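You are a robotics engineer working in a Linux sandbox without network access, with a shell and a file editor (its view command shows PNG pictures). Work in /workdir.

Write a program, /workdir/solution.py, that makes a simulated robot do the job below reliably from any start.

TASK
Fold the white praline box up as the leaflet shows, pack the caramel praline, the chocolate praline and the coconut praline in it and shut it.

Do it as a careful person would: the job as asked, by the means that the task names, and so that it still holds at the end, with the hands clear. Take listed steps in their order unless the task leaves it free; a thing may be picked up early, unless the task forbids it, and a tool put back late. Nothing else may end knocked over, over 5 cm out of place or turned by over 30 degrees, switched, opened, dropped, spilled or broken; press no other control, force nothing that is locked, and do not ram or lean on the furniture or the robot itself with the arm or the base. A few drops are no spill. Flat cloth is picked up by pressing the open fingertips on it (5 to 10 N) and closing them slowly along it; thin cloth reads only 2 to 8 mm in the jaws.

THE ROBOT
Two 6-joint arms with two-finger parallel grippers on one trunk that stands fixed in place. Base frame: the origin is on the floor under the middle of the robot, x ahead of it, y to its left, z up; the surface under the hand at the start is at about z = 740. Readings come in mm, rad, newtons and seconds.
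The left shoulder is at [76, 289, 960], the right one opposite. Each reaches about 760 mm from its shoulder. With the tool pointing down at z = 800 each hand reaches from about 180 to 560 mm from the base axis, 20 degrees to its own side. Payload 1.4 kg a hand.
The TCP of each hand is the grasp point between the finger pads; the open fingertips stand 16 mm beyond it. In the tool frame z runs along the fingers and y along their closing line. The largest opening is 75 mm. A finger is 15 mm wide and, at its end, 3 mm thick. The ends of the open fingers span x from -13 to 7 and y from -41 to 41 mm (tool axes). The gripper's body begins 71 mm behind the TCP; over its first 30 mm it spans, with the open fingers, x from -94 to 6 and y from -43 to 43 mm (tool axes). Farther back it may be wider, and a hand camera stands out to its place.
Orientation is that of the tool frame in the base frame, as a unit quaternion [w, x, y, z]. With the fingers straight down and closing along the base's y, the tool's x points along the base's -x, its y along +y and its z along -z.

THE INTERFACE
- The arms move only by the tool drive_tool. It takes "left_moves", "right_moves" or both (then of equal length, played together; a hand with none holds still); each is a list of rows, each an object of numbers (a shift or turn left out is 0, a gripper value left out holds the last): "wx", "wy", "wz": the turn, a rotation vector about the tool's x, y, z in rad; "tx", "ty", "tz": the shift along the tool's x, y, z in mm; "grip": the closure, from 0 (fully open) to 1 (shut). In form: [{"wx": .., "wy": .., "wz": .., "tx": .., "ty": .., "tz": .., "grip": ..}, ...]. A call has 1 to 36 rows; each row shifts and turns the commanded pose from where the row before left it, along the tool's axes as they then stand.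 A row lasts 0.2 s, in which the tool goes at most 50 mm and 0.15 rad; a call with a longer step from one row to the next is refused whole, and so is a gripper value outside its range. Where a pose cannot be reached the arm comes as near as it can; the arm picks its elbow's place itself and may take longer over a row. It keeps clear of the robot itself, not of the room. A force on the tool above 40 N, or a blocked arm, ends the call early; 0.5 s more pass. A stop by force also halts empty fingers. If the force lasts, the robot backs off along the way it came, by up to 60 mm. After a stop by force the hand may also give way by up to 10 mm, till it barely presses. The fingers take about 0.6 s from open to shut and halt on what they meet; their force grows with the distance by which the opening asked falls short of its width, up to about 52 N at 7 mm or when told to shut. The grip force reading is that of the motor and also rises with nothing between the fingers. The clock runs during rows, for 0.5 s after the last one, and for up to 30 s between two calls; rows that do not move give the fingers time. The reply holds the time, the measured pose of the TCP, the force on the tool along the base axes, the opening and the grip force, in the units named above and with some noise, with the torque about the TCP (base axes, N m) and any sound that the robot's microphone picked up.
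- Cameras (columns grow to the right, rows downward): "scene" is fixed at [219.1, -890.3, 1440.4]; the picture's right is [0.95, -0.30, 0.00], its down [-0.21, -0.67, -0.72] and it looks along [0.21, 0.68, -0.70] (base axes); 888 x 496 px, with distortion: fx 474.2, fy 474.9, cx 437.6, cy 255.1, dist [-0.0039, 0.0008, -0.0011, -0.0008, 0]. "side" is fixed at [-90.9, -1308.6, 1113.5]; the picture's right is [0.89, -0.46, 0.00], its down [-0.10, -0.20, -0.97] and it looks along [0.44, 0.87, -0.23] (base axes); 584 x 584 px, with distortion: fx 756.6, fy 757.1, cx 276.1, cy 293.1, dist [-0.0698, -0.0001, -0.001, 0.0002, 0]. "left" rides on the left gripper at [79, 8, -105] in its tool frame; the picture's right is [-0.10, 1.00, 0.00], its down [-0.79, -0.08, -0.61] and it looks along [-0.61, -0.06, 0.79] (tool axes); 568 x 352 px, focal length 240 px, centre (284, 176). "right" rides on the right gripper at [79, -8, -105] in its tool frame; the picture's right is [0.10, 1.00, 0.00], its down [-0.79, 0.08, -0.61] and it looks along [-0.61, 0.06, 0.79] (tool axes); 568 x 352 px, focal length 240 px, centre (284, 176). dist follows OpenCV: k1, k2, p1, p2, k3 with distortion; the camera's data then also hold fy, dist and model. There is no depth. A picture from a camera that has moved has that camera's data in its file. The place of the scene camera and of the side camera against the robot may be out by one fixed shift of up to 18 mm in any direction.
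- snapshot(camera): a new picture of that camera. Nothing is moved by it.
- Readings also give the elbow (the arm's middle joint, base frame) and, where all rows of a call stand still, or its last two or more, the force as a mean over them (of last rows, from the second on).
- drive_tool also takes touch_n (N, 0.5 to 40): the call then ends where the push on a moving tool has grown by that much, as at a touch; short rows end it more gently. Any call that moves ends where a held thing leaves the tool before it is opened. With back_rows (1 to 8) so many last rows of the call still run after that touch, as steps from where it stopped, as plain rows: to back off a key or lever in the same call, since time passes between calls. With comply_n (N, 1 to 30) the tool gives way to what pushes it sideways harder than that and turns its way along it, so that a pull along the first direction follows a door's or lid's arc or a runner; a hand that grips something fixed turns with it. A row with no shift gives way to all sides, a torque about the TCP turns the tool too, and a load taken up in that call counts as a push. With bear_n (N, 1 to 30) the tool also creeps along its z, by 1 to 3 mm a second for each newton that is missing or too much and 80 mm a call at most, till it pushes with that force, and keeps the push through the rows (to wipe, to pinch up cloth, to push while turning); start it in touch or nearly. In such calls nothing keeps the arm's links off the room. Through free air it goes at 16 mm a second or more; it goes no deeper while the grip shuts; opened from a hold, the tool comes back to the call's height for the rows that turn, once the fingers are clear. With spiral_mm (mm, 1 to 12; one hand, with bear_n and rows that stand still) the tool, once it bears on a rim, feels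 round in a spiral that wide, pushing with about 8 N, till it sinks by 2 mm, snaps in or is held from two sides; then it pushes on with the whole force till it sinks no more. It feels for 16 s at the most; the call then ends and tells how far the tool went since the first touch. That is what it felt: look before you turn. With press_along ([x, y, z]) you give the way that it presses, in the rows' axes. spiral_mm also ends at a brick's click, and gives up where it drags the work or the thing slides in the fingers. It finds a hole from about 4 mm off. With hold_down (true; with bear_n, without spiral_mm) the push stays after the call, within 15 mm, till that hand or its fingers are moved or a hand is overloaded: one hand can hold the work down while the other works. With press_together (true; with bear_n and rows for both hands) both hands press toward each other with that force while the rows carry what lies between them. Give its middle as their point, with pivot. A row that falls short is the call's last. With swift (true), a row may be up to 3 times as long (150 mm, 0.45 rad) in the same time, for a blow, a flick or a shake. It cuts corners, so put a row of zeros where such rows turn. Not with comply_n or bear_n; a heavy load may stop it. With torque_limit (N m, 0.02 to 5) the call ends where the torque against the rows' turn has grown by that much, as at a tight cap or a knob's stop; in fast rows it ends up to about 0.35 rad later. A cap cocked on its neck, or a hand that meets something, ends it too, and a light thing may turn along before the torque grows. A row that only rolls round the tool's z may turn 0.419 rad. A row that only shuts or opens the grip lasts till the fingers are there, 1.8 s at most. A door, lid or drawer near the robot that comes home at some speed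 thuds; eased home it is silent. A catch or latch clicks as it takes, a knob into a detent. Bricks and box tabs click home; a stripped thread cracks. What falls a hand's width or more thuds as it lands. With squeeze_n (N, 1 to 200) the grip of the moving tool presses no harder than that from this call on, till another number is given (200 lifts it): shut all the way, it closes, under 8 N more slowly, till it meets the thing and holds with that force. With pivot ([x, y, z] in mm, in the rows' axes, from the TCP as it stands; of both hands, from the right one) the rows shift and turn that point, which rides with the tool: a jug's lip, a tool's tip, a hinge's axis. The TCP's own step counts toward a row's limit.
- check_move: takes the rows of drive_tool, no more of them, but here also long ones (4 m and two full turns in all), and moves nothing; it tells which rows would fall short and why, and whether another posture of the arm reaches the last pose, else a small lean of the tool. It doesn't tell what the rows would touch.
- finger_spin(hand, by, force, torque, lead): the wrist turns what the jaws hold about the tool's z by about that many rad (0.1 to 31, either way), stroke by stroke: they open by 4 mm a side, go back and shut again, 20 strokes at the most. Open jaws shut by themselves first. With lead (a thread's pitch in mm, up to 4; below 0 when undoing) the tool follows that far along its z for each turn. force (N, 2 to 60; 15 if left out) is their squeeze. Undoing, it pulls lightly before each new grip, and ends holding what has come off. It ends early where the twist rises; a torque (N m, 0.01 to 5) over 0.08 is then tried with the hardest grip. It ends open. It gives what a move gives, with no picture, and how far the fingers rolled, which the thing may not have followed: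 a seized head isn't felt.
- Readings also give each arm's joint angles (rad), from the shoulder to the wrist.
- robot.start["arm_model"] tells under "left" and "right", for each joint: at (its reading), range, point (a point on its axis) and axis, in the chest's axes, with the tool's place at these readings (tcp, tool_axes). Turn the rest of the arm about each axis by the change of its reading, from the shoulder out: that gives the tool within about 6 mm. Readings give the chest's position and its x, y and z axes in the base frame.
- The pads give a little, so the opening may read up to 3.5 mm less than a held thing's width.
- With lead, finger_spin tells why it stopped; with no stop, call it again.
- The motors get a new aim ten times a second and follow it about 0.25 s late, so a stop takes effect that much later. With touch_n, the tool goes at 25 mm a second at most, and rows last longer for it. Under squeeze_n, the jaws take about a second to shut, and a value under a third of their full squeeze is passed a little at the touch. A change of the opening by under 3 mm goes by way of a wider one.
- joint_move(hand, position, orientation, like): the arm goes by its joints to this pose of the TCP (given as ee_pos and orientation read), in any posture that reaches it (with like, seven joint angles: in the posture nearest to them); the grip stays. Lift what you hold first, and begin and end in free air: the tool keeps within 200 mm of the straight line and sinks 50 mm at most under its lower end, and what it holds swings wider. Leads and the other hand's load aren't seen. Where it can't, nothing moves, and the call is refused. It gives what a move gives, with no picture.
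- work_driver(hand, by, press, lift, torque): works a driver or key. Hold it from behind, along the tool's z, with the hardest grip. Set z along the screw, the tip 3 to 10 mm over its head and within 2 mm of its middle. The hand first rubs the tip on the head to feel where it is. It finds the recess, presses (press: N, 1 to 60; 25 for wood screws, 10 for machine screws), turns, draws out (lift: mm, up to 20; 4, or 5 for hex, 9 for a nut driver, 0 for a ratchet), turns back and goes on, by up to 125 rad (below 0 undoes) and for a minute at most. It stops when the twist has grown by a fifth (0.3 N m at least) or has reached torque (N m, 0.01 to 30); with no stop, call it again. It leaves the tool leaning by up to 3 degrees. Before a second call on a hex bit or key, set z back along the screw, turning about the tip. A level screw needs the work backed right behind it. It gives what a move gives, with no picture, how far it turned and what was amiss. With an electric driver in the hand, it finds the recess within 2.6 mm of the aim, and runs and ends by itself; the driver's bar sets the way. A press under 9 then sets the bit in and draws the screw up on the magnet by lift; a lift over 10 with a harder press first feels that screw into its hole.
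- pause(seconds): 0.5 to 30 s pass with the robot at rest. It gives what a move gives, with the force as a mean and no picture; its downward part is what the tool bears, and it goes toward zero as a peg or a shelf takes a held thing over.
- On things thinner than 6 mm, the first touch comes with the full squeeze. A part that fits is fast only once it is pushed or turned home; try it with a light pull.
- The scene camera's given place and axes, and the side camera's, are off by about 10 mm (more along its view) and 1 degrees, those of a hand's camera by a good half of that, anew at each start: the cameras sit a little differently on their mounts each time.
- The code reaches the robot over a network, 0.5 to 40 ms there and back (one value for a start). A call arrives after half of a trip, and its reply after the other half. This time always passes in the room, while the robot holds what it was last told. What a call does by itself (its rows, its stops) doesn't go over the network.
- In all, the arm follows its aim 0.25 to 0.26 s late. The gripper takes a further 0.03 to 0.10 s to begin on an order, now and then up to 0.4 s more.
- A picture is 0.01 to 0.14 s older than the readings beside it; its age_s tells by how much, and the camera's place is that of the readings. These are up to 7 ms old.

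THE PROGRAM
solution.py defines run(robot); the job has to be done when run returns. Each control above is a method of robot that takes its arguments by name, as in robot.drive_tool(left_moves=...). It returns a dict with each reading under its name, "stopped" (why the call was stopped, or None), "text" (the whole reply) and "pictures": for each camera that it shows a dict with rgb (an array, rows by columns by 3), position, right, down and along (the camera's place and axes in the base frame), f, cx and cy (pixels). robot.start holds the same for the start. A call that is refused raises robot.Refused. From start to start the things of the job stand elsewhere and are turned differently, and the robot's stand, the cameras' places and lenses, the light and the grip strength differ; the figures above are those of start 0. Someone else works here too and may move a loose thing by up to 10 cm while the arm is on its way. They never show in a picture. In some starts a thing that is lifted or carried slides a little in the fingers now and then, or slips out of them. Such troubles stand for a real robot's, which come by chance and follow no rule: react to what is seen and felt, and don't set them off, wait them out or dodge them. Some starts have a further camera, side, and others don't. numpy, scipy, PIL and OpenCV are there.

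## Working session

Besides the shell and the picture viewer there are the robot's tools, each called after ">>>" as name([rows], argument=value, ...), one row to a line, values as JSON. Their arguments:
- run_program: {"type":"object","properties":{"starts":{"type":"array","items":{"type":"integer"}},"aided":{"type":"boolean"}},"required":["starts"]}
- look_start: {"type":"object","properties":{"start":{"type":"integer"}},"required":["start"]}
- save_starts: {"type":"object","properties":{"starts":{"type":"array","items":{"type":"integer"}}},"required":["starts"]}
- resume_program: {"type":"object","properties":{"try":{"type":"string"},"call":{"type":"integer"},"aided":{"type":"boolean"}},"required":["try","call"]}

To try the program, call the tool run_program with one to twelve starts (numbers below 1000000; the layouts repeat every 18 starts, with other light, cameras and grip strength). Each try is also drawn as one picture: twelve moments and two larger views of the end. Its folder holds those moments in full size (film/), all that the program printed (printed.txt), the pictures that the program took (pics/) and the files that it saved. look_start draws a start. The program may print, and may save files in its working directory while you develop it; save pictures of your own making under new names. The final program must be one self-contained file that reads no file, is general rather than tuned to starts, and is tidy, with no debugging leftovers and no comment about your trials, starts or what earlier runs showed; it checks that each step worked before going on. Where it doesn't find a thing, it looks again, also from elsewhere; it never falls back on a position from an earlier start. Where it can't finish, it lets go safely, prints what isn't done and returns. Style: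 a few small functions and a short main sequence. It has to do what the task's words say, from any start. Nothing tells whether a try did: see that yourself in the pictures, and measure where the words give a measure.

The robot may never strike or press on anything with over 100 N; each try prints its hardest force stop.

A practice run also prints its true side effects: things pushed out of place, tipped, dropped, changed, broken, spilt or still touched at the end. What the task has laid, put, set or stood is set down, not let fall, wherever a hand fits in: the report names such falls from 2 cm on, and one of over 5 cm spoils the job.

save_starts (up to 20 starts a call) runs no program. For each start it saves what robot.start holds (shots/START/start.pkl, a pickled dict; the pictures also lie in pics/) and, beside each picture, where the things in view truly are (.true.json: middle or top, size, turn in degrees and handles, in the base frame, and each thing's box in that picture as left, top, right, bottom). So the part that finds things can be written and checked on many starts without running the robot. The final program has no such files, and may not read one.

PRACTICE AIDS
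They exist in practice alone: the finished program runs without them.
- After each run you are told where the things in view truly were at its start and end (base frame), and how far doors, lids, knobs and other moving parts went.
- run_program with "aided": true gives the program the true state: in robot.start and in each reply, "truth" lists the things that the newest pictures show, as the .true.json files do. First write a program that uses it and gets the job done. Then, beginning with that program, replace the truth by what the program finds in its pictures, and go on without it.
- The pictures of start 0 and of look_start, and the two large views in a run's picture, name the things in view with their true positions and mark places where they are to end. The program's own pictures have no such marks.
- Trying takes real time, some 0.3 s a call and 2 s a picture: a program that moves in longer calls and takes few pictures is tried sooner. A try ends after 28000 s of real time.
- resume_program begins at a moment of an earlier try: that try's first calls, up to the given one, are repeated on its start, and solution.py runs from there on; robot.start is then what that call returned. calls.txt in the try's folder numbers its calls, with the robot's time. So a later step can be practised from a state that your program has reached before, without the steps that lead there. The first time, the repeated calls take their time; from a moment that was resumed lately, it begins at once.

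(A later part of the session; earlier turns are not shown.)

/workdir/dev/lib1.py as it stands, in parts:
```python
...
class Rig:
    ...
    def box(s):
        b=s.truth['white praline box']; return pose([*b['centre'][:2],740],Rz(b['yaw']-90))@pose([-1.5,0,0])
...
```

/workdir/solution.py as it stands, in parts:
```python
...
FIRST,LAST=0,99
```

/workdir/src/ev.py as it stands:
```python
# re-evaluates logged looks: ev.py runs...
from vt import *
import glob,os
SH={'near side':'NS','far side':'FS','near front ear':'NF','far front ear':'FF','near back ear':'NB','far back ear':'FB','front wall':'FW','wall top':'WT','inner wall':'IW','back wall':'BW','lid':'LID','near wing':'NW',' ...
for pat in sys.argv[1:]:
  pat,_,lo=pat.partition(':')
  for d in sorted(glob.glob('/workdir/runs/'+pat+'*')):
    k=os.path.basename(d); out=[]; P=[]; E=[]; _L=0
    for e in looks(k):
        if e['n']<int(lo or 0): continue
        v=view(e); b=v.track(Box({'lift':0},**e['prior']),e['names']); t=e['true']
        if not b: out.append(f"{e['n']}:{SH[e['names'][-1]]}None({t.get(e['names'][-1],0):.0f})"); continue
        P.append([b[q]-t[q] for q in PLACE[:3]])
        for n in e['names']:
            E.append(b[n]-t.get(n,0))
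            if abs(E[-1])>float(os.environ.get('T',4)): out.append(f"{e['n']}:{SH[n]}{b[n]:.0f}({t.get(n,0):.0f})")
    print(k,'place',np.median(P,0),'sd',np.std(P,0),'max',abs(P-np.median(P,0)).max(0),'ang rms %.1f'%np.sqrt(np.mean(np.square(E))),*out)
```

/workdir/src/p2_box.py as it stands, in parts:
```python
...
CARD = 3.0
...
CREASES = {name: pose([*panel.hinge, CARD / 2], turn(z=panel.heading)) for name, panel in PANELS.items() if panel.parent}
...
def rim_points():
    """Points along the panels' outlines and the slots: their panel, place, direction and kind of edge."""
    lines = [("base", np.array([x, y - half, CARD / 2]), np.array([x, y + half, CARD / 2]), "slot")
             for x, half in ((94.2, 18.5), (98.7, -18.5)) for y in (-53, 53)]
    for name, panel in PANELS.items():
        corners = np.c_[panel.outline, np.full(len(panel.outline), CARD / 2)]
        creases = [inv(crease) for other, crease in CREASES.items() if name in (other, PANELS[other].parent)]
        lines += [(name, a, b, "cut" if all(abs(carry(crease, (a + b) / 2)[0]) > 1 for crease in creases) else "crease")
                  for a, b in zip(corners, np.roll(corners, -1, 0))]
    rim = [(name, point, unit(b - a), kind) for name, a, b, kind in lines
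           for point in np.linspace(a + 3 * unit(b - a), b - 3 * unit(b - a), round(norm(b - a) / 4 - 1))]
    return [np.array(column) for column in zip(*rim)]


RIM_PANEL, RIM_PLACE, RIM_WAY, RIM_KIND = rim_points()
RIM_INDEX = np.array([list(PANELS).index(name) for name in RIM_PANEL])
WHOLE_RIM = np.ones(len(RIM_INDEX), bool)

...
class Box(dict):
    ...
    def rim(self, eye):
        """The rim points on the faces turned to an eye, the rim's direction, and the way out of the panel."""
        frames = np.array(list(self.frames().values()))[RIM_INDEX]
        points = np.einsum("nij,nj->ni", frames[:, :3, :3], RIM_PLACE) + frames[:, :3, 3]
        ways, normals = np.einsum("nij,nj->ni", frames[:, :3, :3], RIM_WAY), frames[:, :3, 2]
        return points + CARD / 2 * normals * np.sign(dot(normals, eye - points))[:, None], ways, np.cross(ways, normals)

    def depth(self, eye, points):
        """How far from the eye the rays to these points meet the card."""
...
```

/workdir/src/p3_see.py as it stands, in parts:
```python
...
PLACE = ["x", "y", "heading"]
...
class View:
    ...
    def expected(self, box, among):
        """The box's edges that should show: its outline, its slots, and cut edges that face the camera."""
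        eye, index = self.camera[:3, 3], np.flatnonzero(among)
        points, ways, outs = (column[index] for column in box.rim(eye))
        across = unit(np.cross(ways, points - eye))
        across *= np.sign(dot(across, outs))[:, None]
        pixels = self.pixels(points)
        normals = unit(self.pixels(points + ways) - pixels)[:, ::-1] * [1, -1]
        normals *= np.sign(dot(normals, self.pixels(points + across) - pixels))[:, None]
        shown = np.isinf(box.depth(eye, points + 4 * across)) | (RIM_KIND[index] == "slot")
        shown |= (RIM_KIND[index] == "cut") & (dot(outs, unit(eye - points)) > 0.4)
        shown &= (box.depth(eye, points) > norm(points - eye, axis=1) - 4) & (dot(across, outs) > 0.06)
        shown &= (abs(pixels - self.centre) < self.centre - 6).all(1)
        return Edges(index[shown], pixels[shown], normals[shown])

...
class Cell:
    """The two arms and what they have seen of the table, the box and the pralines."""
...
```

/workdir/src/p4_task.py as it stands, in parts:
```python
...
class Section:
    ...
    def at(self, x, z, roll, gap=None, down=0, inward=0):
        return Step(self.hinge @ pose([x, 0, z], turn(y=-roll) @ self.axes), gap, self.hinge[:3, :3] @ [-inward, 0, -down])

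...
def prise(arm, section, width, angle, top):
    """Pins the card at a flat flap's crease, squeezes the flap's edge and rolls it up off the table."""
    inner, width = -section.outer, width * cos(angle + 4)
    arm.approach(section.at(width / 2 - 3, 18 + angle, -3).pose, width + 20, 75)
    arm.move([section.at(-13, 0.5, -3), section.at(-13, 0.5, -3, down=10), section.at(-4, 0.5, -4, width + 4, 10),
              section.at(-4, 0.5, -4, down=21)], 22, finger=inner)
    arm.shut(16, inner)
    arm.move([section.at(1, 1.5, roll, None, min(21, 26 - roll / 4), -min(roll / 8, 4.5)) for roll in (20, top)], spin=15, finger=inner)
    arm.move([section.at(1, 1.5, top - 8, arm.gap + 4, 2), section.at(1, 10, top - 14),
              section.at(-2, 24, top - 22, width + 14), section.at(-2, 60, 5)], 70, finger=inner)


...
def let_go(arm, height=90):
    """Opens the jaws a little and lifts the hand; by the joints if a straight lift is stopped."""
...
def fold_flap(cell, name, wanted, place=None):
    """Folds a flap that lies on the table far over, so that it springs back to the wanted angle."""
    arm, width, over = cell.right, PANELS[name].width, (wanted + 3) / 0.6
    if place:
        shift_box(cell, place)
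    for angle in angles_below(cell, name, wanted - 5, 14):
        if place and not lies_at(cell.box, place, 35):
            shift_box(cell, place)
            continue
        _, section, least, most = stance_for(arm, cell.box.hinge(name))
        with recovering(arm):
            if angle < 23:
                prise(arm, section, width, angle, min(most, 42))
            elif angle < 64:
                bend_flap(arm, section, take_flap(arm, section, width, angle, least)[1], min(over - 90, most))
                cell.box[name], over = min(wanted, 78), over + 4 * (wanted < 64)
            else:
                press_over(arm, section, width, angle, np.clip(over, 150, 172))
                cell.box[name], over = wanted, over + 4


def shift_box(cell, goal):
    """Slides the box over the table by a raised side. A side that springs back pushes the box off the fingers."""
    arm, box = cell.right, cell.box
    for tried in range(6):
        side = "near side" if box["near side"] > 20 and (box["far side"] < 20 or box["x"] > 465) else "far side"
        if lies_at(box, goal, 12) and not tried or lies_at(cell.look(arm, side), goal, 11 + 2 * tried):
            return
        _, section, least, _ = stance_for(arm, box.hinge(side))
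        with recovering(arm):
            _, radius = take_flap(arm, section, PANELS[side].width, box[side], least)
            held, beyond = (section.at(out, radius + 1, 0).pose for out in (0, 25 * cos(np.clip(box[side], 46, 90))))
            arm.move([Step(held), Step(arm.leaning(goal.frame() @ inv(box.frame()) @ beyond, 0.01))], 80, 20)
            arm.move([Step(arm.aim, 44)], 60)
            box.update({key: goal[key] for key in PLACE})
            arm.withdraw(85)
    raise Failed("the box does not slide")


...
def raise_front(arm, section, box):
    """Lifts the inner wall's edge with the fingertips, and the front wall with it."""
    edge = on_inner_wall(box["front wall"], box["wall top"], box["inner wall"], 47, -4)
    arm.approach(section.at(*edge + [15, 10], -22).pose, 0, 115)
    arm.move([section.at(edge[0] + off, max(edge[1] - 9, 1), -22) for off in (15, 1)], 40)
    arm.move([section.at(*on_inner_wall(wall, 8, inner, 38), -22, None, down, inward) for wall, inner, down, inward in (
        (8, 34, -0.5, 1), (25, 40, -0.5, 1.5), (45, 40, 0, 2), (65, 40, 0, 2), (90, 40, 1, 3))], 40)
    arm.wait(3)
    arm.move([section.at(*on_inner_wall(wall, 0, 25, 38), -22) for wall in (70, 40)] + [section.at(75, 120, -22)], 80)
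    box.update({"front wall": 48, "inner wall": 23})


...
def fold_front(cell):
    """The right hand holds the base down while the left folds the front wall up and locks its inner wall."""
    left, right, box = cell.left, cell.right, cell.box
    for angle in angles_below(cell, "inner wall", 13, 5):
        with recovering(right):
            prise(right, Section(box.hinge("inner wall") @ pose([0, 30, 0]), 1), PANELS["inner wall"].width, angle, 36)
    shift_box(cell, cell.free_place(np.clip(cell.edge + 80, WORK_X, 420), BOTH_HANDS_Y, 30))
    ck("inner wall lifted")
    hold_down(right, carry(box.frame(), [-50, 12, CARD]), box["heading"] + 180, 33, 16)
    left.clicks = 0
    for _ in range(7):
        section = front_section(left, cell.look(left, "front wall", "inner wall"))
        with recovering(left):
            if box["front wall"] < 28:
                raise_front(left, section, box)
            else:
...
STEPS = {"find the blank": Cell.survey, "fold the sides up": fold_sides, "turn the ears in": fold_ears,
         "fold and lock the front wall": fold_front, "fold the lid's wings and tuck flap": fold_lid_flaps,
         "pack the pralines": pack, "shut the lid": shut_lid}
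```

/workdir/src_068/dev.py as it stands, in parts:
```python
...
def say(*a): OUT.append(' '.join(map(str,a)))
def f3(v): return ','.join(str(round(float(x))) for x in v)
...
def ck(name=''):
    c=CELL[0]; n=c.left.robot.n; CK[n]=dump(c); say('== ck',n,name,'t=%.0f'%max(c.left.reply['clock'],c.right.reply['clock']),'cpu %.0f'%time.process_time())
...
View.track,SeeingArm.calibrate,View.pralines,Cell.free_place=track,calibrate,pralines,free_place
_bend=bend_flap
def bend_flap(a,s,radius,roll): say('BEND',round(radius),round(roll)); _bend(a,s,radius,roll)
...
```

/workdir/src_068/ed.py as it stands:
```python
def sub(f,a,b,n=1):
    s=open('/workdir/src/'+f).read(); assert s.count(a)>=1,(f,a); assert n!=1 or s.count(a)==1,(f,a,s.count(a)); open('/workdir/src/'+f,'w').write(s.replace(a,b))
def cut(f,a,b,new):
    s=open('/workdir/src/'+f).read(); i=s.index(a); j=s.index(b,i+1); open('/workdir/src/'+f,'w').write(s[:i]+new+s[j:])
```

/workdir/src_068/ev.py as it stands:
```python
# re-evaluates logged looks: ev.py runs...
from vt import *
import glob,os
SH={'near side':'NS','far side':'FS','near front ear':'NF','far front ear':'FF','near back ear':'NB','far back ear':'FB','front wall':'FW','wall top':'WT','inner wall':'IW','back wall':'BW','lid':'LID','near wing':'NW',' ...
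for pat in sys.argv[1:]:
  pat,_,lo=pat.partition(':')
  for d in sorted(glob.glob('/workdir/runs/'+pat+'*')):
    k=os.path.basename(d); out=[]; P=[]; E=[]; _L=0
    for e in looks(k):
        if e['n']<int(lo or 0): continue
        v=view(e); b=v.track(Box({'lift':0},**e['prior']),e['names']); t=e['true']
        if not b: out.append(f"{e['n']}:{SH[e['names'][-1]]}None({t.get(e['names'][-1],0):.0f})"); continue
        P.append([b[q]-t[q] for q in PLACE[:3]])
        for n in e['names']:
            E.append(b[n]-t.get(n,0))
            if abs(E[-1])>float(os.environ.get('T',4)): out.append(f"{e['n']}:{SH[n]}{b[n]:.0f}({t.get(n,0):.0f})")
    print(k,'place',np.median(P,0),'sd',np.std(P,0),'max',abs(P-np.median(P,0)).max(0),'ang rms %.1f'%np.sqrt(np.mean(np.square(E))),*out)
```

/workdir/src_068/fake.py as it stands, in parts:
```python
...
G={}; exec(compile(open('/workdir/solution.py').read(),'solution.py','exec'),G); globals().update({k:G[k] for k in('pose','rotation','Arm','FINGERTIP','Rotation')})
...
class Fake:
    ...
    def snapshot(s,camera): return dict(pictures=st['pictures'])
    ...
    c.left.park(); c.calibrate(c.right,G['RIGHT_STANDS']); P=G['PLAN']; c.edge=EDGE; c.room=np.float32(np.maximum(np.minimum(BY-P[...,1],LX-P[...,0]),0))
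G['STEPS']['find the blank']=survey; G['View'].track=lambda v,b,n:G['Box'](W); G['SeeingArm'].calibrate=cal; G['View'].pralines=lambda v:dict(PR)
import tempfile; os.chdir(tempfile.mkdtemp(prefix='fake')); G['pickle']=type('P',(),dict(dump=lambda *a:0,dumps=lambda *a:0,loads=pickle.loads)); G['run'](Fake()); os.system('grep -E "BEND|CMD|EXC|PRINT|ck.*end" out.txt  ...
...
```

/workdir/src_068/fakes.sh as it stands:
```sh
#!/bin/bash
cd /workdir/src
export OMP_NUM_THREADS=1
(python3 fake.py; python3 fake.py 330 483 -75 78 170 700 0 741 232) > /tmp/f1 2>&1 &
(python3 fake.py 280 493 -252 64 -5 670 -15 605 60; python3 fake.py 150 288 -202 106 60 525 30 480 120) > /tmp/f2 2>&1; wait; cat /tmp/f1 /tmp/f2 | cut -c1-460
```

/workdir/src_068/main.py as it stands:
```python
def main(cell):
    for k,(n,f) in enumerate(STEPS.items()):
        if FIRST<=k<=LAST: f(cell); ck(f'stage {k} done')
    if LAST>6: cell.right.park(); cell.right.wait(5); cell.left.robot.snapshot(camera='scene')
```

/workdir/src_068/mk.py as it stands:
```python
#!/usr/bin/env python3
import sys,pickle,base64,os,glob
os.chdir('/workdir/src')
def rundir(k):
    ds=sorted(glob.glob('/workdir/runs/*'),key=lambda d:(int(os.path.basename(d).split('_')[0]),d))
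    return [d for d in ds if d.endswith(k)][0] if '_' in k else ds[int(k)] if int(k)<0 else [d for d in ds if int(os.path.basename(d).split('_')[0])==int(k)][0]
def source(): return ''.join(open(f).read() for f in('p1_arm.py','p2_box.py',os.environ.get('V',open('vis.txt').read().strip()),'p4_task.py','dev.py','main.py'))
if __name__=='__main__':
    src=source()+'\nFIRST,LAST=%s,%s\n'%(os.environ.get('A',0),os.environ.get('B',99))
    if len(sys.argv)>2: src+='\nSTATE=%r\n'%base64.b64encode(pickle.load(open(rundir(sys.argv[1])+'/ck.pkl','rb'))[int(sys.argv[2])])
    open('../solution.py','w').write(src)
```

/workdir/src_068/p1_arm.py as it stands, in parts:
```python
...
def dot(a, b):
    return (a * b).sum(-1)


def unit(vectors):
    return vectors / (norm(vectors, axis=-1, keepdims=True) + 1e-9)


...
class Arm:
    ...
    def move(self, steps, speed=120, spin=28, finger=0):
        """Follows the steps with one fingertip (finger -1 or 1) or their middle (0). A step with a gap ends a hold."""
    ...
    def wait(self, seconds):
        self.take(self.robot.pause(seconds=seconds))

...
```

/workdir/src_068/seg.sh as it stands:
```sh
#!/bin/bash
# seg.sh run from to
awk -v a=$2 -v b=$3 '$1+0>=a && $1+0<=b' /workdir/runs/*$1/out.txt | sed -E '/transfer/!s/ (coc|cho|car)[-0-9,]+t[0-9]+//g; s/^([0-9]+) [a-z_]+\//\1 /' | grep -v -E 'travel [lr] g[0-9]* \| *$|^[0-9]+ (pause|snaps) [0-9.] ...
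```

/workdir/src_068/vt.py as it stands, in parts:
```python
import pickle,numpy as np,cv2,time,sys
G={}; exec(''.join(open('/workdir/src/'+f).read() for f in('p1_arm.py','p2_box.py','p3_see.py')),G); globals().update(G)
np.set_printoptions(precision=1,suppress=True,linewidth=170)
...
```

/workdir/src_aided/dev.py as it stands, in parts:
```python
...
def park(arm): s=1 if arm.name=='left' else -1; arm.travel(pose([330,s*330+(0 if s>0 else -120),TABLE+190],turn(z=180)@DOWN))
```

View /workdir/view/a.png

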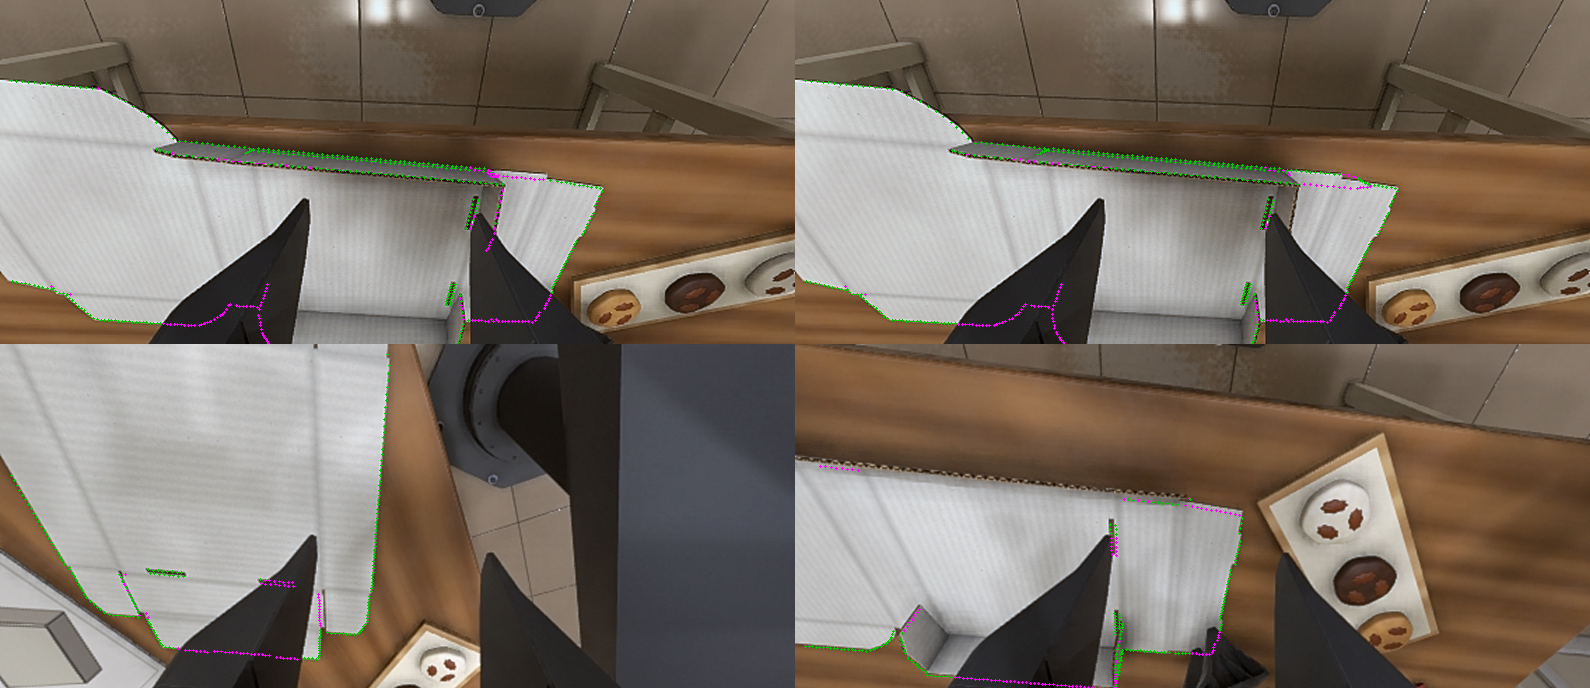

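```bash
cd /workdir/src; cat > e1.py <<'E'
from ed import *
sub('p2_box.py','''    rim = [(name, point, unit''','''    lines += [(name, b, a, "behind cut") for name, a, b, kind in lines if kind == "cut"]
    rim = [(name, point, unit''')
sub('p2_box.py','''        return points + CARD / 2 * normals * np.sign(dot(normals, eye - points))[:, None], ways, np.cross(ways, normals)''','''        faces = np.sign(dot(normals, eye - points)) * np.where(BEHIND_CUT, -CARD / 2, CARD / 2)
        return points + faces[:, None] * normals, ways, np.cross(ways, normals)''')
sub('p2_box.py','''        """The rim points on the faces turned to an eye, the rim's direction, and the way out of the panel."""''','''        """The rim points as an eye sees them, the rim's direction, and the way across it from white to dark."""''')
sub('p2_box.py','''WHOLE_RIM =''','''SLOT, CUT, BEHIND_CUT = (RIM_KIND == kind for kind in ("slot", "cut", "behind cut"))
WHOLE_RIM =''')
cut('p3_see.py','        shown = np.isinf','        shown &= (box.depth','''        behind, facing = BEHIND_CUT[index], dot(outs, unit(eye - points))
        outline = np.isinf(box.depth(eye, points + np.where(behind, -4, 4)[:, None] * across))
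        shown = np.where(behind, ~outline & (facing < -0.6), outline | SLOT[index] | CUT[index] & (facing > 0.4))
''')
sub('p3_see.py','(dot(across, outs) > 0.06)','(behind | (dot(across, outs) > 0.06))')
E
python3 e1.py; export OMP_NUM_THREADS=1; python3 syn.py 2 > /tmp/s0 & python3 ev.py 068 067 066; wait; cat /tmp/s0
```

```text
068_start0 place [1.7 3.  0. ] sd [1.  0.9 0.3] max [2.4 2.3 0.7] ang rms 6.3 95:FS5(0) 105:FS6(0) 189:NS108(78) 268:NFNone(87) 278:NFNone(87) 288:NFNone(87)
068_start2 place [5.4 3.4 0. ] sd [1.2 1.3 0.4] max [3.1 3.1 0.9] ang rms 17.8 250:NF-1(87) 260:NF92(87) 270:NFNone(87) 280:NF93(87)
068_start4 place [ 1.  -4.5 -1. ] sd [1.9 3.2 0.4] max [ 5.9 17.   0.9] ang rms 1.6 261:FS74(80)
068_start6 place [ 4.3 -5.6 -0.8] sd [2.2 1.  0.4] max [7.  2.9 0.8] ang rms 9.5 34:NS4(0) 105:FS5(0) 156:NS73(42) 248:NF-30(-1) 258:NF-19(-1) 268:NFNone(-1) 278:NF-13(-1)
067_start0 place [-0.4  2.2 -0. ] sd [47.1 50.8 38.5] max [183.5 218.2 131.1] ang rms 2.1 247:FSNone(70) 250:FS65(70) 253:FS64(70) 256:FSNone(70) 259:FSNone(70) 262:FSNone(70) 269:FSNone(70) 272:FSNone(70) 275:FSNone(70) 278:FSNone(70)
067_start2 place [ 5.7  2.3 -0.2] sd [2.8 1.2 0.3] max [13.1  3.5  0.6] ang rms 3.2 253:FS67(81)
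067_start4 place [ 1.1 -4.2 -0.8] sd [ 2.5 41.3 46.8] max [  8.8 178.4 153.3] ang rms 6.6 227:FS85(70) 230:FSNone(70) 233:FS95(70) 236:FSNone(70)
067_start6 place [ 3.2 -5.9 -0.7] sd [1.1 1.2 0.3] max [2.4 2.5 0.5] ang rms 1.5 34:NS6(0)
066_start0 place [0.4 2.8 0.3] sd [1.  0.7 0.2] max [2.3 1.7 0.7] ang rms 1.2
066_start2 place [ 6.   3.6 -0.1] sd [0.6 0.7 0.3] max [1.2 1.3 0.6] ang rms 0.6
066_start4 place [ 1.6 -3.4 -1. ] sd [0.9 1.2 0.3] max [2.  2.5 0.6] ang rms 1.1 202:FSNone(82) 212:FSNone(82)
066_start6 place [ 3.3 -6.6 -0.9] sd [1.1 0.9 0.3] max [2.3 2.2 0.6] ang rms 18.3 34:NS5(0) 91:NS76(46) 103:NS77(48) 115:NS76(49) 127:NS77(49)
{'NS': 0}  0:[0][-1 -3  0]v1 1s  8:[8][0 0 0]v1 1s  20:[20][0 4 0]v2 2s  33:[34][-2  0  0]v2 2s
{'FS': 0}  0:[0][ 0 -3  0]v1 1s  20:[21][2 0 0]v2 2s  45:[45][-1  2  0]v2 2s  80:[80][ 1 -4  0]v2 2s
{'NS': 78}  30:[31][-2 -4  0]v2 2s  50:[50][ 2 -1  0]v2 2s  66:[66][ 2 -2  0]v1 1s  78:[79][ 1 -1  0]v1 1s
{'FF': 87}  -10:[-10][3 0 0]v2 2s  0:[0][-2  0  0]v2 2s  45:[45][-1  0  0]v2 2s  87:[87][-2  1  0]v1 1s
{'NF': 87}  0:[0][ 1 -3  0]v2 2s  30:[30][1 1 0]v2 2s  60:[60][0 2 0]v2 2s  87:[87][0 2 0]v1 1s
{'FB': 87}  0:[0][ 1 -3  0]v2 2s  30:[30][0 2 0]v2 2s  60:[60][-1 -2  0]v2 2s  87:[87][ 0 -1  0]v1 1s
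{'NB': 87}  -15:[-15][ 2 -1  0]v2 2s  0:[0][ 1 -1  0]v2 3s  60:[60][-1  2  0]v2 3s  87:[87][ 2 -1  0]v1 1s
{'IW': 20}  0:[-1][-1  0  0]v2 2s  8:[9][-2  0  0]v1 1s  16:[15][1 0 0]v1 1s  30:[29][2 1 0]v1 1s
{'FW': 48, 'IW': 22}  (0, 0):[ 2 -1][2 1 0]v2 6s  (0, 20):[ 2 17][1 0 0]v2 8s  (49, 22):[49 22][ 1 -1  0]v1 3s  (25, 30):[33 16][-2 -2  0]v2 6s
{'FW': 90}  90:[91][-1  1  0]v1 4s
{'FG': 30}  0:[2][-1 -2  0]v2 2s  20:[19][-1 -2  0]v1 1s  33:[33][-1  1  0]v1 1s  78:[77][1 1 0]v2 2s
{'NW': 78}  30:[31][-2  0  0]v2 2s  78:[79][-2 -1  0]v1 1s  86:[90][-4  0  1]v1 1s  97:[97][-2 -3  0]v2 2s
{'TF': 30}  0:[0][-2  4  0]v2 2s  20:[24][-3  0  0]v1 1s  40:[39][3 0 0]v1 1s  56:[57][ 0 -1  0]v2 2s
{'BW': 26, 'LID': 5}  (0, 0):[0 0][-1  2  0]v2 6s  (26, 5):[26  6][-2 -2  0]v1 3s  (45, 40):[44 41][-1  2  0]v2 6s  (88, 84):[84 88][1 2 0]v2 7s  (90, 90):[86 94][0 0 0]v3 12s
```

```bash
cd /workdir/src; cat > e1.py <<'E'
from ed import *
sub('p2_box.py','''for name, a, b, kind in lines if kind == "cut"]''','''for name, a, b, kind in lines if kind == "cut" and name.endswith(" ear")]''')
E
python3 e1.py; export OMP_NUM_THREADS=1; python3 ev.py 066 065 > /tmp/s0 & python3 ev.py 068; wait; cat /tmp/s0; ./seg.sh 068_start4 255 312
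```

```text
068_start0 place [1.7 3.  0. ] sd [1.  0.9 0.3] max [2.3 2.3 0.7] ang rms 1.8 95:FS5(0) 105:FS6(0) 268:NFNone(87) 278:NFNone(87) 288:NFNone(87)
068_start2 place [5.4 3.4 0.1] sd [1.2 1.3 0.3] max [3.1 3.1 0.9] ang rms 17.8 250:NF-1(87) 260:NF93(87) 270:NFNone(87) 280:NF93(87)
068_start4 place [ 1.  -4.5 -1. ] sd [1.9 3.2 0.4] max [ 6.  17.   0.9] ang rms 12.8 226:NF7(88) 239:NB-4(-0) 261:FS74(80)
068_start6 place [ 4.3 -5.5 -0.8] sd [2.2 1.1 0.4] max [7.  2.8 0.8] ang rms 7.4 34:NS4(0) 105:FS5(0) 248:NF-30(-1) 258:NF-19(-1) 268:NFNone(-1) 278:NF-13(-1)
066_start0 place [0.4 2.8 0.3] sd [1.  0.7 0.2] max [2.3 1.7 0.7] ang rms 1.2
066_start2 place [ 6.   3.6 -0.1] sd [0.6 0.7 0.3] max [1.2 1.3 0.6] ang rms 0.6
066_start4 place [ 2.  -3.4 -1. ] sd [1.  1.1 0.3] max [2.4 2.6 0.6] ang rms 3.4 202:FS88(82) 207:FS87(82) 212:FS88(82) 217:FS87(82) 222:FS87(82) 227:FS88(82)
066_start6 place [ 3.5 -6.6 -0.9] sd [1.1 0.9 0.3] max [1.8 2.2 0.6] ang rms 1.9 34:NS5(0)
065_start0 place [-0.4  2.3  0.4] sd [0.7 1.2 0.2] max [1.4 2.7 0.4] ang rms 2.5 34:NS-6(0) 44:NS-6(0)
065_start2 place [ 5.1  3.2 -0. ] sd [0.7 0.5 0.3] max [1.5 1.  0.6] ang rms 0.8
065_start4 place [ 3.  -4.4 -1.3] sd [1.1 0.9 0.2] max [1.7 1.8 0.3] ang rms 2.2 44:NS2(9)
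065_start6 place [ 3.2 -6.2 -0.6] sd [1.1 0.8 0.2] max [2.  1.8 0.4] ang rms 1.2
258 LOOK IW56(0) at 0,21,-2 sh0.68 1s
261 LOOK FS75(80) at -2,-22,-1 sh0.81 1s
263 approach r e 0,-1,1 F 0,0,1 g21 | 
264 take_flap r e 1,0,-1 F -1,-1,2 g21 | 
265 take_flap r e 0,-1,-6 F 0,-15,3 g2 | 414,-199 h91 FS82 FW0
266 shut r e 0,-1,-6 F -1,-6,3 g2/59 | 
267 shift_box r e 1,1,0 F -1,1,0 g2/59 | 403,-108 FS90
268 shift_box r e 3,0,0 F -1,1,0 g44 | FS80
269 withdraw r e 2,0,-4 F 0,-2,-5 g44 | 
271 travel r e 2,2,-1 F 2,-4,0 g75 | 
273 LOOK FS79(80) at 3,-5,-1 sh0.83 0s
275 approach r e 0,1,-1 F 0,-1,2 g18 | 
276 take_flap r e 2,4,-3 F -4,12,2 g18 | 
277 take_flap r e 2,2,-4 F 0,-4,4 g2 | 402,-108 FS82
278 shut r e 2,5,-6 F -2,3,3 g2/59 | 400,-108
279 shift_box r e 1,0,0 F 2,-7,0 g2/59 | 401,-122 FS90
280 shift_box r e -3,1,-2 F 1,-3,-1 g44 | 400,-123 FS80
281 withdraw r e -4,2,-3 F 0,1,-3 g44 | 
283 travel r e 3,5,-2 F 1,-3,1 g75 | 
285 LOOK FS81(80) at 5,-7,-1 sh0.77 0s
287 approach r e -1,1,-4 F 0,0,4 g36 | 
288 hold_down r e 0,5,2 F -5,-1,23 g36 | 401,-122
290 travel l e -7,0,0 F 2,5,-1 g75 | 
292 LOOK FW6(-0) IW-13(0) at 2,-3,0 sh0.87 2s
294 approach l e 0,2,-2 F 2,-2,4 g0 | 
295 raise_fro l e -3,-1,1 F 3,4,2 g0 | 
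296 raise_fro l e -10,1,3 F 6,8,-1 g0 | 
298 raise_fro l e -1,-1,-1 F 0,0,-3 g0 | 
300 travel l e -1,-1,0 F 2,3,0 g75 | 
302 LOOK FW0(-0) IW-0(0) at 1,-6,-1 sh0.81 2s
304 approach l e 1,2,-1 F 2,2,4 g0 | NF87
305 raise_fro l e 0,1,-1 F 2,3,2 g0 | 
306 raise_fro l e -11,-1,3 F -2,-3,0 g0 | 
307 pause 3 | 401,-121
308 raise_fro l e -1,-1,-2 F -2,0,-3 g0 | 
310 travel l e 0,0,-1 F 1,3,-2 g75 | 
312 LOOK FW0(-0) IW-1(0) at 0,-5,-1 sh0.87 2s
```

```bash
cd /workdir/src; cat > e1.py <<'E'
from ed import *
sub('dev.py','''_bend=bend_flap''','''_look=Cell.look; GAUGE=[]
def look(c,arm,*names):
    try: _look(c,arm,*names); bad=False
    except Failed:
        if not TRUE: raise
        bad=True
    if TRUE:
        off=np.array([c.box[k]-TRUE[k] for k in PLACE]); g=np.median(GAUGE or [off],0); GAUGE.append(off)
        if bad or abs(off-g).max()>8 or abs(sum(c.box[n]-TRUE[n] for n in names))>10:
            say('PRINT RESCUE',bad,f3(off-g)); c.box.update({k:TRUE[k]+o for k,o in zip(PLACE,g)},**{n:TRUE[n] for n in CREASES if n in TRUE})
    return c.box
Cell.look=look
_bend=bend_flap''')
open('main.py','w').write('''def main(cell):
    fails=0
    for k,(n,f) in enumerate(STEPS.items()):
        try:
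            if FIRST<=k<=LAST: f(cell); ck(f'stage {k} done')
        except Failed as e:
            fails+=1
            if k<3 or fails>1 or not TRUE: raise
            say('EXC',e,[f"{f.name}:{f.lineno}" for f in traceback.extract_tb(sys.exc_info()[2])])
            for a in(cell.left,cell.right): let_go(a); a.park()
    if LAST>6: cell.right.park(); cell.right.wait(5); cell.left.robot.snapshot(camera='scene')
''')
sub('p4_task.py','''section.at(-4, 0.5, -4, width + 4, 10),
              section.at(-4, 0.5, -4, down=21)]''','''section.at(-4, 0.5, -5, width + 4, 10),
              section.at(-4, 0.5, -5.5, down=21)]''')
sub('p4_task.py','''    arm.move([section.at(1, 1.5, top - 8''','''    arm.wait(3)
    arm.move([section.at(1, 1.5, top - 8''')
sub('p4_task.py','''                prise(arm, section, width, angle, min(most, 42))
''','''                prise(arm, section, width, angle, min(most, 42))
                cell.box[name] += 13
''')
sub('p4_task.py','''PANELS["inner wall"].width, angle, 36)
''','''PANELS["inner wall"].width, angle, 36)
            box["inner wall"] += 12
''')
sub('p4_task.py','''            box.update({key: goal[key] for key in PLACE})
''','''            box.update({key: goal[key] for key in PLACE}, **{side: max(box[side], 45)})
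''')
sub('fake.py',"G['View'].track=","G['View'].share=lambda *a:1; G['View'].track=")
E
python3 e1.py; ./mk.py; ./fakes.sh
```

```text
BEND 11 48;BEND 12 48;BEND 10 48;BEND 18 45;BEND 11 7;== ck 584 end t=933 cpu 9;clearance [(23, ['twist_ear', 'move'], [-94.0, 55.0, -120.0], [100.0, 22.0, -105.0], [[310.0, -0.0, 719.0], [463.0, -78.0, 773.0]]), (45, ['roll_over', 'follow'], [-74.0, -55.0, -90.0], [-94.0, -55.0, -90.0], [[358.0, -41.0, 760.0], [366.0, -185.0, 718.0]]), (48, ['tuck_in', 'move'], [0.0, -25.0, 0.0], [0.0, 25.0, 0.0], [[403.0, -47.0, 836.0], [402.0, -137.0, 833.0]])]
BEND 11 48;BEND 10 39;BEND 10 48;BEND 17 39;BEND 10 7;== ck 653 end t=1025 cpu 20;clearance [(23, ['twist_ear', 'move'], [-94.0, 55.0, -120.0], [100.0, 22.0, -105.0], [[329.0, -1.0, 718.0], [480.0, -71.0, 774.0]]), (45, ['roll_over', 'follow'], [-74.0, -55.0, -90.0], [-94.0, -55.0, -90.0], [[368.0, -41.0, 760.0], [376.0, -184.0, 716.0]]), (48, ['tuck_in', 'move'], [0.0, -25.0, 0.0], [0.0, 25.0, 0.0], [[413.0, -47.0, 836.0], [412.0, -137.0, 833.0]])]
BEND 11 48;BEND 12 48;BEND 10 48;BEND 17 45;BEND 10 7;== ck 584 end t=929 cpu 12;clearance [(18, ['twist_ear', 'move'], [-94.0, 55.0, -120.0], [100.0, -22.0, -105.0], [[324.0, -43.0, 714.0], [474.0, -111.0, 772.0]]), (45, ['roll_over', 'follow'], [-54.0, -55.0, -90.0], [100.0, -22.0, -105.0], [[365.0, -156.0, 761.0], [374.0, -305.0, 708.0]]), (50, ['tuck_in', 'move'], [0.0, -25.0, 0.0], [0.0, 25.0, 0.0], [[418.0, -57.0, 837.0], [402.0, -147.0, 833.0]])]
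BEND 10 48;BEND 19 48;BEND 10 48;BEND 17 48;BEND 12 7;== ck 629 end t=984 cpu 8;clearance [(26, ['twist_ear', 'move'], [-94.0, -55.0, -90.0], [-45.0, 40.0, -45.0], [[410.0, -4.0, 712.0], [340.0, -83.0, 776.0]]), (45, ['roll_over', 'follow'], [-74.0, -55.0, -90.0], [100.0, 22.0, -105.0], [[298.0, -81.0, 760.0], [347.0, -233.0, 712.0]]), (53, ['tuck_in', 'move'], [-45.0, -40.0, -45.0], [0.0, 25.0, 0.0], [[363.0, -47.0, 836.0], [399.0, -140.0, 861.0]])]
```

>>> run_program(starts=[0,3,4,6], aided=true)

```text
start 0: the program ran to its end; ended at 808 s after 422 calls; force stops 4, the hardest at 40 N; side effects: none; picture: runs/069_start0/film.png
truly, at the start (base frame, mm): white praline box middle [493.0, -252.0, 741.0], turned 154.0 degrees; caramel praline middle [463.0, 53.0, 758.0], turned -160.0 degrees; white praline box inside top [493.0, -253.0, 743.0], turned 154.0 degrees; chocolate praline middle [436.0, 128.0, 758.0], turned -120.0 degrees; coconut praline middle [408.0, 203.0, 758.0], turned -80.0 degrees; praline board middle [436.0, 128.0, 745.0], turned 20.0 degrees; white praline box right front ear middle [440.0, -84.0, 741.0], turned to -0.0 degrees (shut 90.0, open 0.0); white praline box right side middle [384.0, -199.0, 741.0], turned to 0.0 degrees (shut 90.0, open 0.0); white praline box right back ear middle [329.0, -313.0, 741.0], turned to 0.0 degrees (shut 90.0, open 0.0); white praline box inner wall middle [573.0, -87.0, 741.0], turned to 0.0 degrees (shut 90.0, open 0.0); white praline box wall top middle [561.0, -112.0, 741.0], turned to -0.0 degrees (shut 90.0, open 0.0); white praline box front wall middle [549.0, -138.0, 741.0], turned to -0.0 degrees (shut 90.0, open 0.0); white praline box back wall middle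 [438.0, -366.0, 741.0], turned to -0.0 degrees (shut 90.0, open 0.0); white praline box right lid wing middle [283.0, -430.0, 741.0], turned to 0.0 degrees (shut 90.0, open 0.0); white praline box lid middle [385.0, -475.0, 741.0], turned to 0.0 degrees (shut 90.0, open 0.0); white praline box left side middle [603.0, -305.0, 741.0], turned to 0.0 degrees (shut 90.0, open 0.0)
truly, at the end (base frame, mm): white praline box middle [364.0, -238.0, 742.0], turned -177.0 degrees; caramel praline middle [463.0, 53.0, 758.0], turned -160.0 degrees; white praline box inside top [364.0, -240.0, 743.0], turned -177.0 degrees; chocolate praline middle [435.0, 129.0, 758.0], turned -120.0 degrees; coconut praline middle [408.0, 204.0, 758.0], turned -80.0 degrees; white praline box left front ear middle [478.0, -104.0, 742.0], turned to 1.1 degrees (shut 90.0, open 0.0); white praline box left side middle [485.0, -231.0, 742.0], turned to 0.0 degrees (shut 90.0, open 0.0); white praline box front wall middle [357.0, -111.0, 741.0], turned to -0.0 degrees (shut 90.0, open 0.0); white praline box wall top middle [355.0, -83.0, 742.0], turned to 0.1 degrees (shut 90.0, open 0.0); white praline box inner wall middle [354.0, -55.0, 742.0], turned to 0.1 degrees (shut 90.0, open 0.0); praline board middle [435.0, 129.0, 745.0], turned 20.0 degrees; white praline box left back ear middle [492.0, -357.0, 742.0], turned to 1.1 degrees (shut 90.0, open 0.0); praline box leaflet middle [789.0, -171.0, 873.0], turned -82.0 degrees; white praline box right front ear middle [243.0, -117.0, 759.0], turned to 0.5 degrees (shut 90.0, open 0.0); white praline box right side middle [250.0, -244.0, 759.0], turned to 45.4 degrees (shut 90.0, open 0.0); white praline box back wall middle [371.0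, -365.0, 741.0], turned to -0.0 degrees (shut 90.0, open 0.0)
truly, parts that move: white praline box right front ear turns from 90 (shut) to 0 (open) degrees: -0 at the start, -0 to 1.3 on the way, 0.5 at the end; white praline box right side turns from 90 (shut) to 0 (open) degrees: 0 at the start, 0 to 88.9 on the way, 45.4 at the end; white praline box right back ear turns from 90 (shut) to 0 (open) degrees: 0 at the start, 0 to 1.3 on the way, 0.7 at the end; white praline box inner wall turns from 90 (shut) to 0 (open) degrees: 0 at the start, 0 to 0.2 on the way, 0.1 at the end; white praline box wall top turns from 90 (shut) to 0 (open) degrees: -0 at the start, -0 to 0.2 on the way, 0.1 at the end; white praline box front wall turns from 90 (shut) to 0 (open) degrees: -0 at the start, -0 to 0.7 on the way, -0 at the end; white praline box back wall turns from 90 (shut) to 0 (open) degrees: -0 at the start, -0 to 0.7 on the way, -0 at the end; white praline box right lid wing turns from 90 (shut) to 0 (open) degrees: 0 at the start, 0 to 0 on the way, 0 at the end

start 3: the program ran to its end; ended at 439 s after 221 calls; force stops 1, the hardest at 40 N; side effects: none; picture: runs/069_start3/film.png
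truly, at the start (base frame, mm): white praline box middle [288.0, -202.0, 741.0], turned -164.0 degrees; caramel praline middle [338.0, 266.0, 758.0], turned 6.0 degrees; white praline box inside top [289.0, -203.0, 743.0], turned -164.0 degrees; chocolate praline middle [346.0, 187.0, 758.0], turned 46.0 degrees; coconut praline middle [355.0, 107.0, 758.0], turned 86.0 degrees; white praline box front wall middle [253.0, -80.0, 741.0], turned to -0.0 degrees (shut 90.0, open 0.0); white praline box left front ear middle [369.0, -45.0, 741.0], turned to -0.0 degrees (shut 90.0, open 0.0); white praline box wall top middle [245.0, -53.0, 741.0], turned to -0.0 degrees (shut 90.0, open 0.0); white praline box inner wall middle [237.0, -26.0, 741.0], turned to 0.0 degrees (shut 90.0, open 0.0); white praline box left side middle [405.0, -167.0, 741.0], turned to 0.0 degrees (shut 90.0, open 0.0); praline board middle [346.0, 187.0, 745.0], turned -174.0 degrees; white praline box right side middle [172.0, -236.0, 741.0], turned to 0.0 degrees (shut 90.0, open 0.0); white praline box back wall middle [324.0, -323.0, 741.0], turned to -0.0 degrees (shut 90.0, open 0.0); white praline box left back ear middle [440.0, -289.0, 741.0], turned to 0.0 degrees (shut 90.0, open 0.0); white praline box right back ear middle [207.0, -357.0, 741.0], turned to 0.0 degrees (shut 90.0, open 0.0); praline box leaflet middle [649.0, -212.0, 873.0], turned -77.0 degrees
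truly, at the end (base frame, mm): white praline box middle [226.0, -254.0, 742.0], turned -159.0 degrees; caramel praline middle [338.0, 266.0, 758.0], turned 6.0 degrees; white praline box inside top [227.0, -255.0, 743.0], turned -159.0 degrees; chocolate praline middle [346.0, 187.0, 758.0], turned 46.0 degrees; coconut praline middle [355.0, 107.0, 758.0], turned 86.0 degrees; white praline box left front ear middle [295.0, -91.0, 742.0], turned to 0.7 degrees (shut 90.0, open 0.0); white praline box left side middle [340.0, -211.0, 742.0], turned to -0.1 degrees (shut 90.0, open 0.0); praline board middle [346.0, 187.0, 745.0], turned -174.0 degrees; white praline box front wall middle [182.0, -135.0, 742.0], turned to 0.0 degrees (shut 90.0, open 0.0); white praline box wall top middle [172.0, -108.0, 742.0], turned to 0.0 degrees (shut 90.0, open 0.0); white praline box inner wall middle [162.0, -82.0, 742.0], turned to 0.0 degrees (shut 90.0, open 0.0); red napkin middle [551.0, 310.0, 753.0], its own corners [[619.0, 294.0, 741.0], [626.0, 374.0, 751.0], [450.0, 289.0, 741.0], [558.0, 210.0, 742.0]], 35% lying open; white praline box left back ear middle [385.0, -329.0, 742.0], turned to 1.2 degrees (shut 90.0, open 0.0); praline box leaflet middle [649.0, -212.0, 873.0], turned -77.0 degrees; white praline box back wall middle [271.0, -372.0, 742.0], turned to 0.0 degrees (shut 90.0, open 0.0); white praline box right side middle [112.0, -296.0, 742.0], turned to 0.0 degrees (shut 90.0, open 0.0)
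truly, parts that move: white praline box front wall turns from 90 (shut) to 0 (open) degrees: -0 at the start, -0 to 0.1 on the way, 0 at the end; white praline box left front ear turns from 90 (shut) to 0 (open) degrees: -0 at the start, -0 to 0.7 on the way, 0.7 at the end; white praline box wall top turns from 90 (shut) to 0 (open) degrees: -0 at the start, -0 to -0 on the way, 0 at the end; white praline box inner wall turns from 90 (shut) to 0 (open) degrees: 0 at the start, 0 to 0 on the way, 0 at the end; white praline box left side turns from 90 (shut) to 0 (open) degrees: 0 at the start, -0.3 to 0 on the way, -0.1 at the end; white praline box right side turns from 90 (shut) to 0 (open) degrees: 0 at the start, 0 to 0 on the way, 0 at the end; white praline box back wall turns from 90 (shut) to 0 (open) degrees: -0 at the start, -0 to 0.1 on the way, 0 at the end; white praline box left back ear turns from 90 (shut) to 0 (open) degrees: 0 at the start, 0 to 1.6 on the way, 1.2 at the end

start 4: the program ran to its end; ended at 555 s after 301 calls; force stops 2, the hardest at 40 N; side effects: none; picture: runs/069_start4/film.png
truly, at the start (base frame, mm): white praline box middle [483.0, -75.0, 741.0], turned 168.0 degrees; caramel praline middle [741.0, 232.0, 758.0], turned -86.0 degrees; white praline box inside top [483.0, -76.0, 743.0], turned 168.0 degrees; chocolate praline middle [662.0, 227.0, 758.0], turned -46.0 degrees; coconut praline middle [582.0, 222.0, 758.0], turned -6.0 degrees; white praline box right side middle [364.0, -49.0, 741.0], turned to 0.0 degrees (shut 90.0, open 0.0); white praline box right back ear middle [338.0, -172.0, 741.0], turned to 0.0 degrees (shut 90.0, open 0.0); white praline box right front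 ear middle [391.0, 76.0, 741.0], turned to -0.0 degrees (shut 90.0, open 0.0); white praline box inner wall middle [522.0, 104.0, 741.0], turned to 0.0 degrees (shut 90.0, open 0.0); white praline box wall top middle [516.0, 77.0, 741.0], turned to -0.0 degrees (shut 90.0, open 0.0); white praline box back wall middle [456.0, -198.0, 741.0], turned to -0.0 degrees (shut 90.0, open 0.0); white praline box front wall middle [510.0, 49.0, 741.0], turned to -0.0 degrees (shut 90.0, open 0.0); white praline box right lid wing middle [321.0, -297.0, 741.0], turned to 0.0 degrees (shut 90.0, open 0.0); white praline box lid middle [431.0, -317.0, 741.0], turned to -0.0 degrees (shut 90.0, open 0.0); praline board middle [662.0, 227.0, 745.0], turned 94.0 degrees; white praline box left side middle [602.0, -100.0, 741.0], turned to 0.0 degrees (shut 90.0, open 0.0)
truly, at the end (base frame, mm): white praline box middle [378.0, -204.0, 741.0], turned -174.0 degrees; caramel praline middle [741.0, 232.0, 758.0], turned -86.0 degrees; white praline box inside top [378.0, -205.0, 743.0], turned -174.0 degrees; chocolate praline middle [662.0, 227.0, 758.0], turned -46.0 degrees; coconut praline middle [582.0, 222.0, 758.0], turned -6.0 degrees; white praline box left front ear middle [485.0, -64.0, 742.0], turned to 0.8 degrees (shut 90.0, open 0.0); white praline box left side middle [499.0, -191.0, 742.0], turned to 0.0 degrees (shut 90.0, open 0.0); white praline box front wall middle [364.0, -78.0, 742.0], turned to 0.1 degrees (shut 90.0, open 0.0); white praline box wall top middle [361.0, -49.0, 742.0], turned to -0.0 degrees (shut 90.0, open 0.0); white praline box inner wall middle [358.0, -22.0, 742.0], turned to -0.0 degrees (shut 90.0, open 0.0); white praline box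 left back ear middle [512.0, -316.0, 742.0], turned to 1.2 degrees (shut 90.0, open 0.0); white praline box right front ear middle [250.0, -89.0, 759.0], turned to -0.0 degrees (shut 90.0, open 0.0); white praline box right side middle [263.0, -216.0, 759.0], turned to 43.5 degrees (shut 90.0, open 0.0); white praline box back wall middle [391.0, -330.0, 742.0], turned to 0.1 degrees (shut 90.0, open 0.0); praline box leaflet middle [856.0, -135.0, 873.0], turned -77.0 degrees; white praline box right back ear middle [277.0, -341.0, 759.0], turned to 0.1 degrees (shut 90.0, open 0.0)
truly, parts that move: white praline box right side turns from 90 (shut) to 0 (open) degrees: 0 at the start, 0 to 84.9 on the way, 43.5 at the end; white praline box right back ear turns from 90 (shut) to 0 (open) degrees: 0 at the start, 0 to 0.2 on the way, 0.1 at the end; white praline box right front ear turns from 90 (shut) to 0 (open) degrees: -0 at the start, -0 to -0 on the way, -0 at the end; white praline box inner wall turns from 90 (shut) to 0 (open) degrees: 0 at the start, 0 to 0 on the way, -0 at the end; white praline box wall top turns from 90 (shut) to 0 (open) degrees: -0 at the start, -0 to -0 on the way, -0 at the end; white praline box back wall turns from 90 (shut) to 0 (open) degrees: -0 at the start, -0 to 0.2 on the way, 0.1 at the end; white praline box front wall turns from 90 (shut) to 0 (open) degrees: -0 at the start, -0 to 0.3 on the way, 0.1 at the end; white praline box right lid wing turns from 90 (shut) to 0 (open) degrees: 0 at the start, 0 to 0 on the way, 0 at the end

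start 6: the program ran to its end; ended at 906 s after 496 calls; force stops 3, the hardest at 40 N; side effects: none; picture: runs/069_start6/film.png
truly, at the start (base frame, mm): white praline box middle [424.0, -199.0, 741.0], turned 153.0 degrees; caramel praline middle [424.0, 173.0, 758.0], turned -51.0 degrees; white praline box inside top [423.0, -200.0, 743.0], turned 153.0 degrees; chocolate praline middle [362.0, 123.0, 758.0], turned -11.0 degrees; coconut praline middle [300.0, 72.0, 758.0], turned 29.0 degrees; praline board middle [362.0, 123.0, 745.0], turned 129.0 degrees; white praline box right side middle [316.0, -143.0, 741.0], turned to 0.0 degrees (shut 90.0, open 0.0); white praline box right back ear middle [258.0, -255.0, 741.0], turned to 0.0 degrees (shut 90.0, open 0.0); white praline box right front ear middle [375.0, -30.0, 741.0], turned to -0.0 degrees (shut 90.0, open 0.0); white praline box back wall middle [365.0, -311.0, 741.0], turned to -0.0 degrees (shut 90.0, open 0.0); white praline box front wall middle [482.0, -86.0, 741.0], turned to -0.0 degrees (shut 90.0, open 0.0); white praline box wall top middle [495.0, -61.0, 741.0], turned to -0.0 degrees (shut 90.0, open 0.0); white praline box right lid wing middle [209.0, -371.0, 741.0], turned to 0.0 degrees (shut 90.0, open 0.0); white praline box inner wall middle [508.0, -36.0, 741.0], turned to 0.0 degrees (shut 90.0, open 0.0); white praline box left side middle [532.0, -255.0, 741.0], turned to 0.0 degrees (shut 90.0, open 0.0); white praline box lid middle [310.0, -419.0, 741.0], turned to -0.0 degrees (shut 90.0, open 0.0)
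truly, at the end (base frame, mm): white praline box middle [369.0, -223.0, 741.0], turned -177.0 degrees; caramel praline middle [423.0, 174.0, 758.0], turned -53.0 degrees; white praline box inside top [369.0, -224.0, 743.0], turned -177.0 degrees; chocolate praline middle [360.0, 126.0, 758.0], turned -13.0 degrees; coconut praline middle [297.0, 76.0, 758.0], turned 28.0 degrees; white praline box left front ear middle [482.0, -88.0, 742.0], turned to 0.4 degrees (shut 90.0, open 0.0); white praline box left side middle [490.0, -215.0, 742.0], turned to 0.0 degrees (shut 90.0, open 0.0); white praline box front wall middle [361.0, -96.0, 742.0], turned to 0.0 degrees (shut 90.0, open 0.0); white praline box wall top middle [359.0, -68.0, 742.0], turned to 0.0 degrees (shut 90.0, open 0.0); white praline box inner wall middle [358.0, -40.0, 742.0], turned to 0.0 degrees (shut 90.0, open 0.0); praline box leaflet middle [738.0, -223.0, 873.0], turned -84.0 degrees; praline board middle [359.0, 126.0, 745.0], turned 127.0 degrees; white praline box left back ear middle [497.0, -341.0, 742.0], turned to 1.1 degrees (shut 90.0, open 0.0); white praline box right front ear middle [247.0, -102.0, 760.0], turned to 0.1 degrees (shut 90.0, open 0.0); white praline box right side middle [255.0, -230.0, 760.0], turned to 46.0 degrees (shut 90.0, open 0.0); white praline box back wall middle [376.0, -349.0, 742.0], turned to 0.0 degrees (shut 90.0, open 0.0)
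truly, parts that move: white praline box right side turns from 90 (shut) to 0 (open) degrees: 0 at the start, 0 to 88.4 on the way, 46 at the end; white praline box right back ear turns from 90 (shut) to 0 (open) degrees: 0 at the start, 0 to 1 on the way, 0.6 at the end; white praline box right front ear turns from 90 (shut) to 0 (open) degrees: -0 at the start, -0.3 to 1.4 on the way, 0.1 at the end; white praline box back wall turns from 90 (shut) to 0 (open) degrees: -0 at the start, -0.3 to 0.2 on the way, 0 at the end; white praline box front wall turns from 90 (shut) to 0 (open) degrees: -0 at the start, -0 to 0.4 on the way, 0 at the end; white praline box wall top turns from 90 (shut) to 0 (open) degrees: -0 at the start, -0 to 0.1 on the way, 0 at the end; white praline box right lid wing turns from 90 (shut) to 0 (open) degrees: 0 at the start, 0 to 0 on the way, 0 at the end; white praline box inner wall turns from 90 (shut) to 0 (open) degrees: 0 at the start, 0 to 0 on the way, 0 at the end
```

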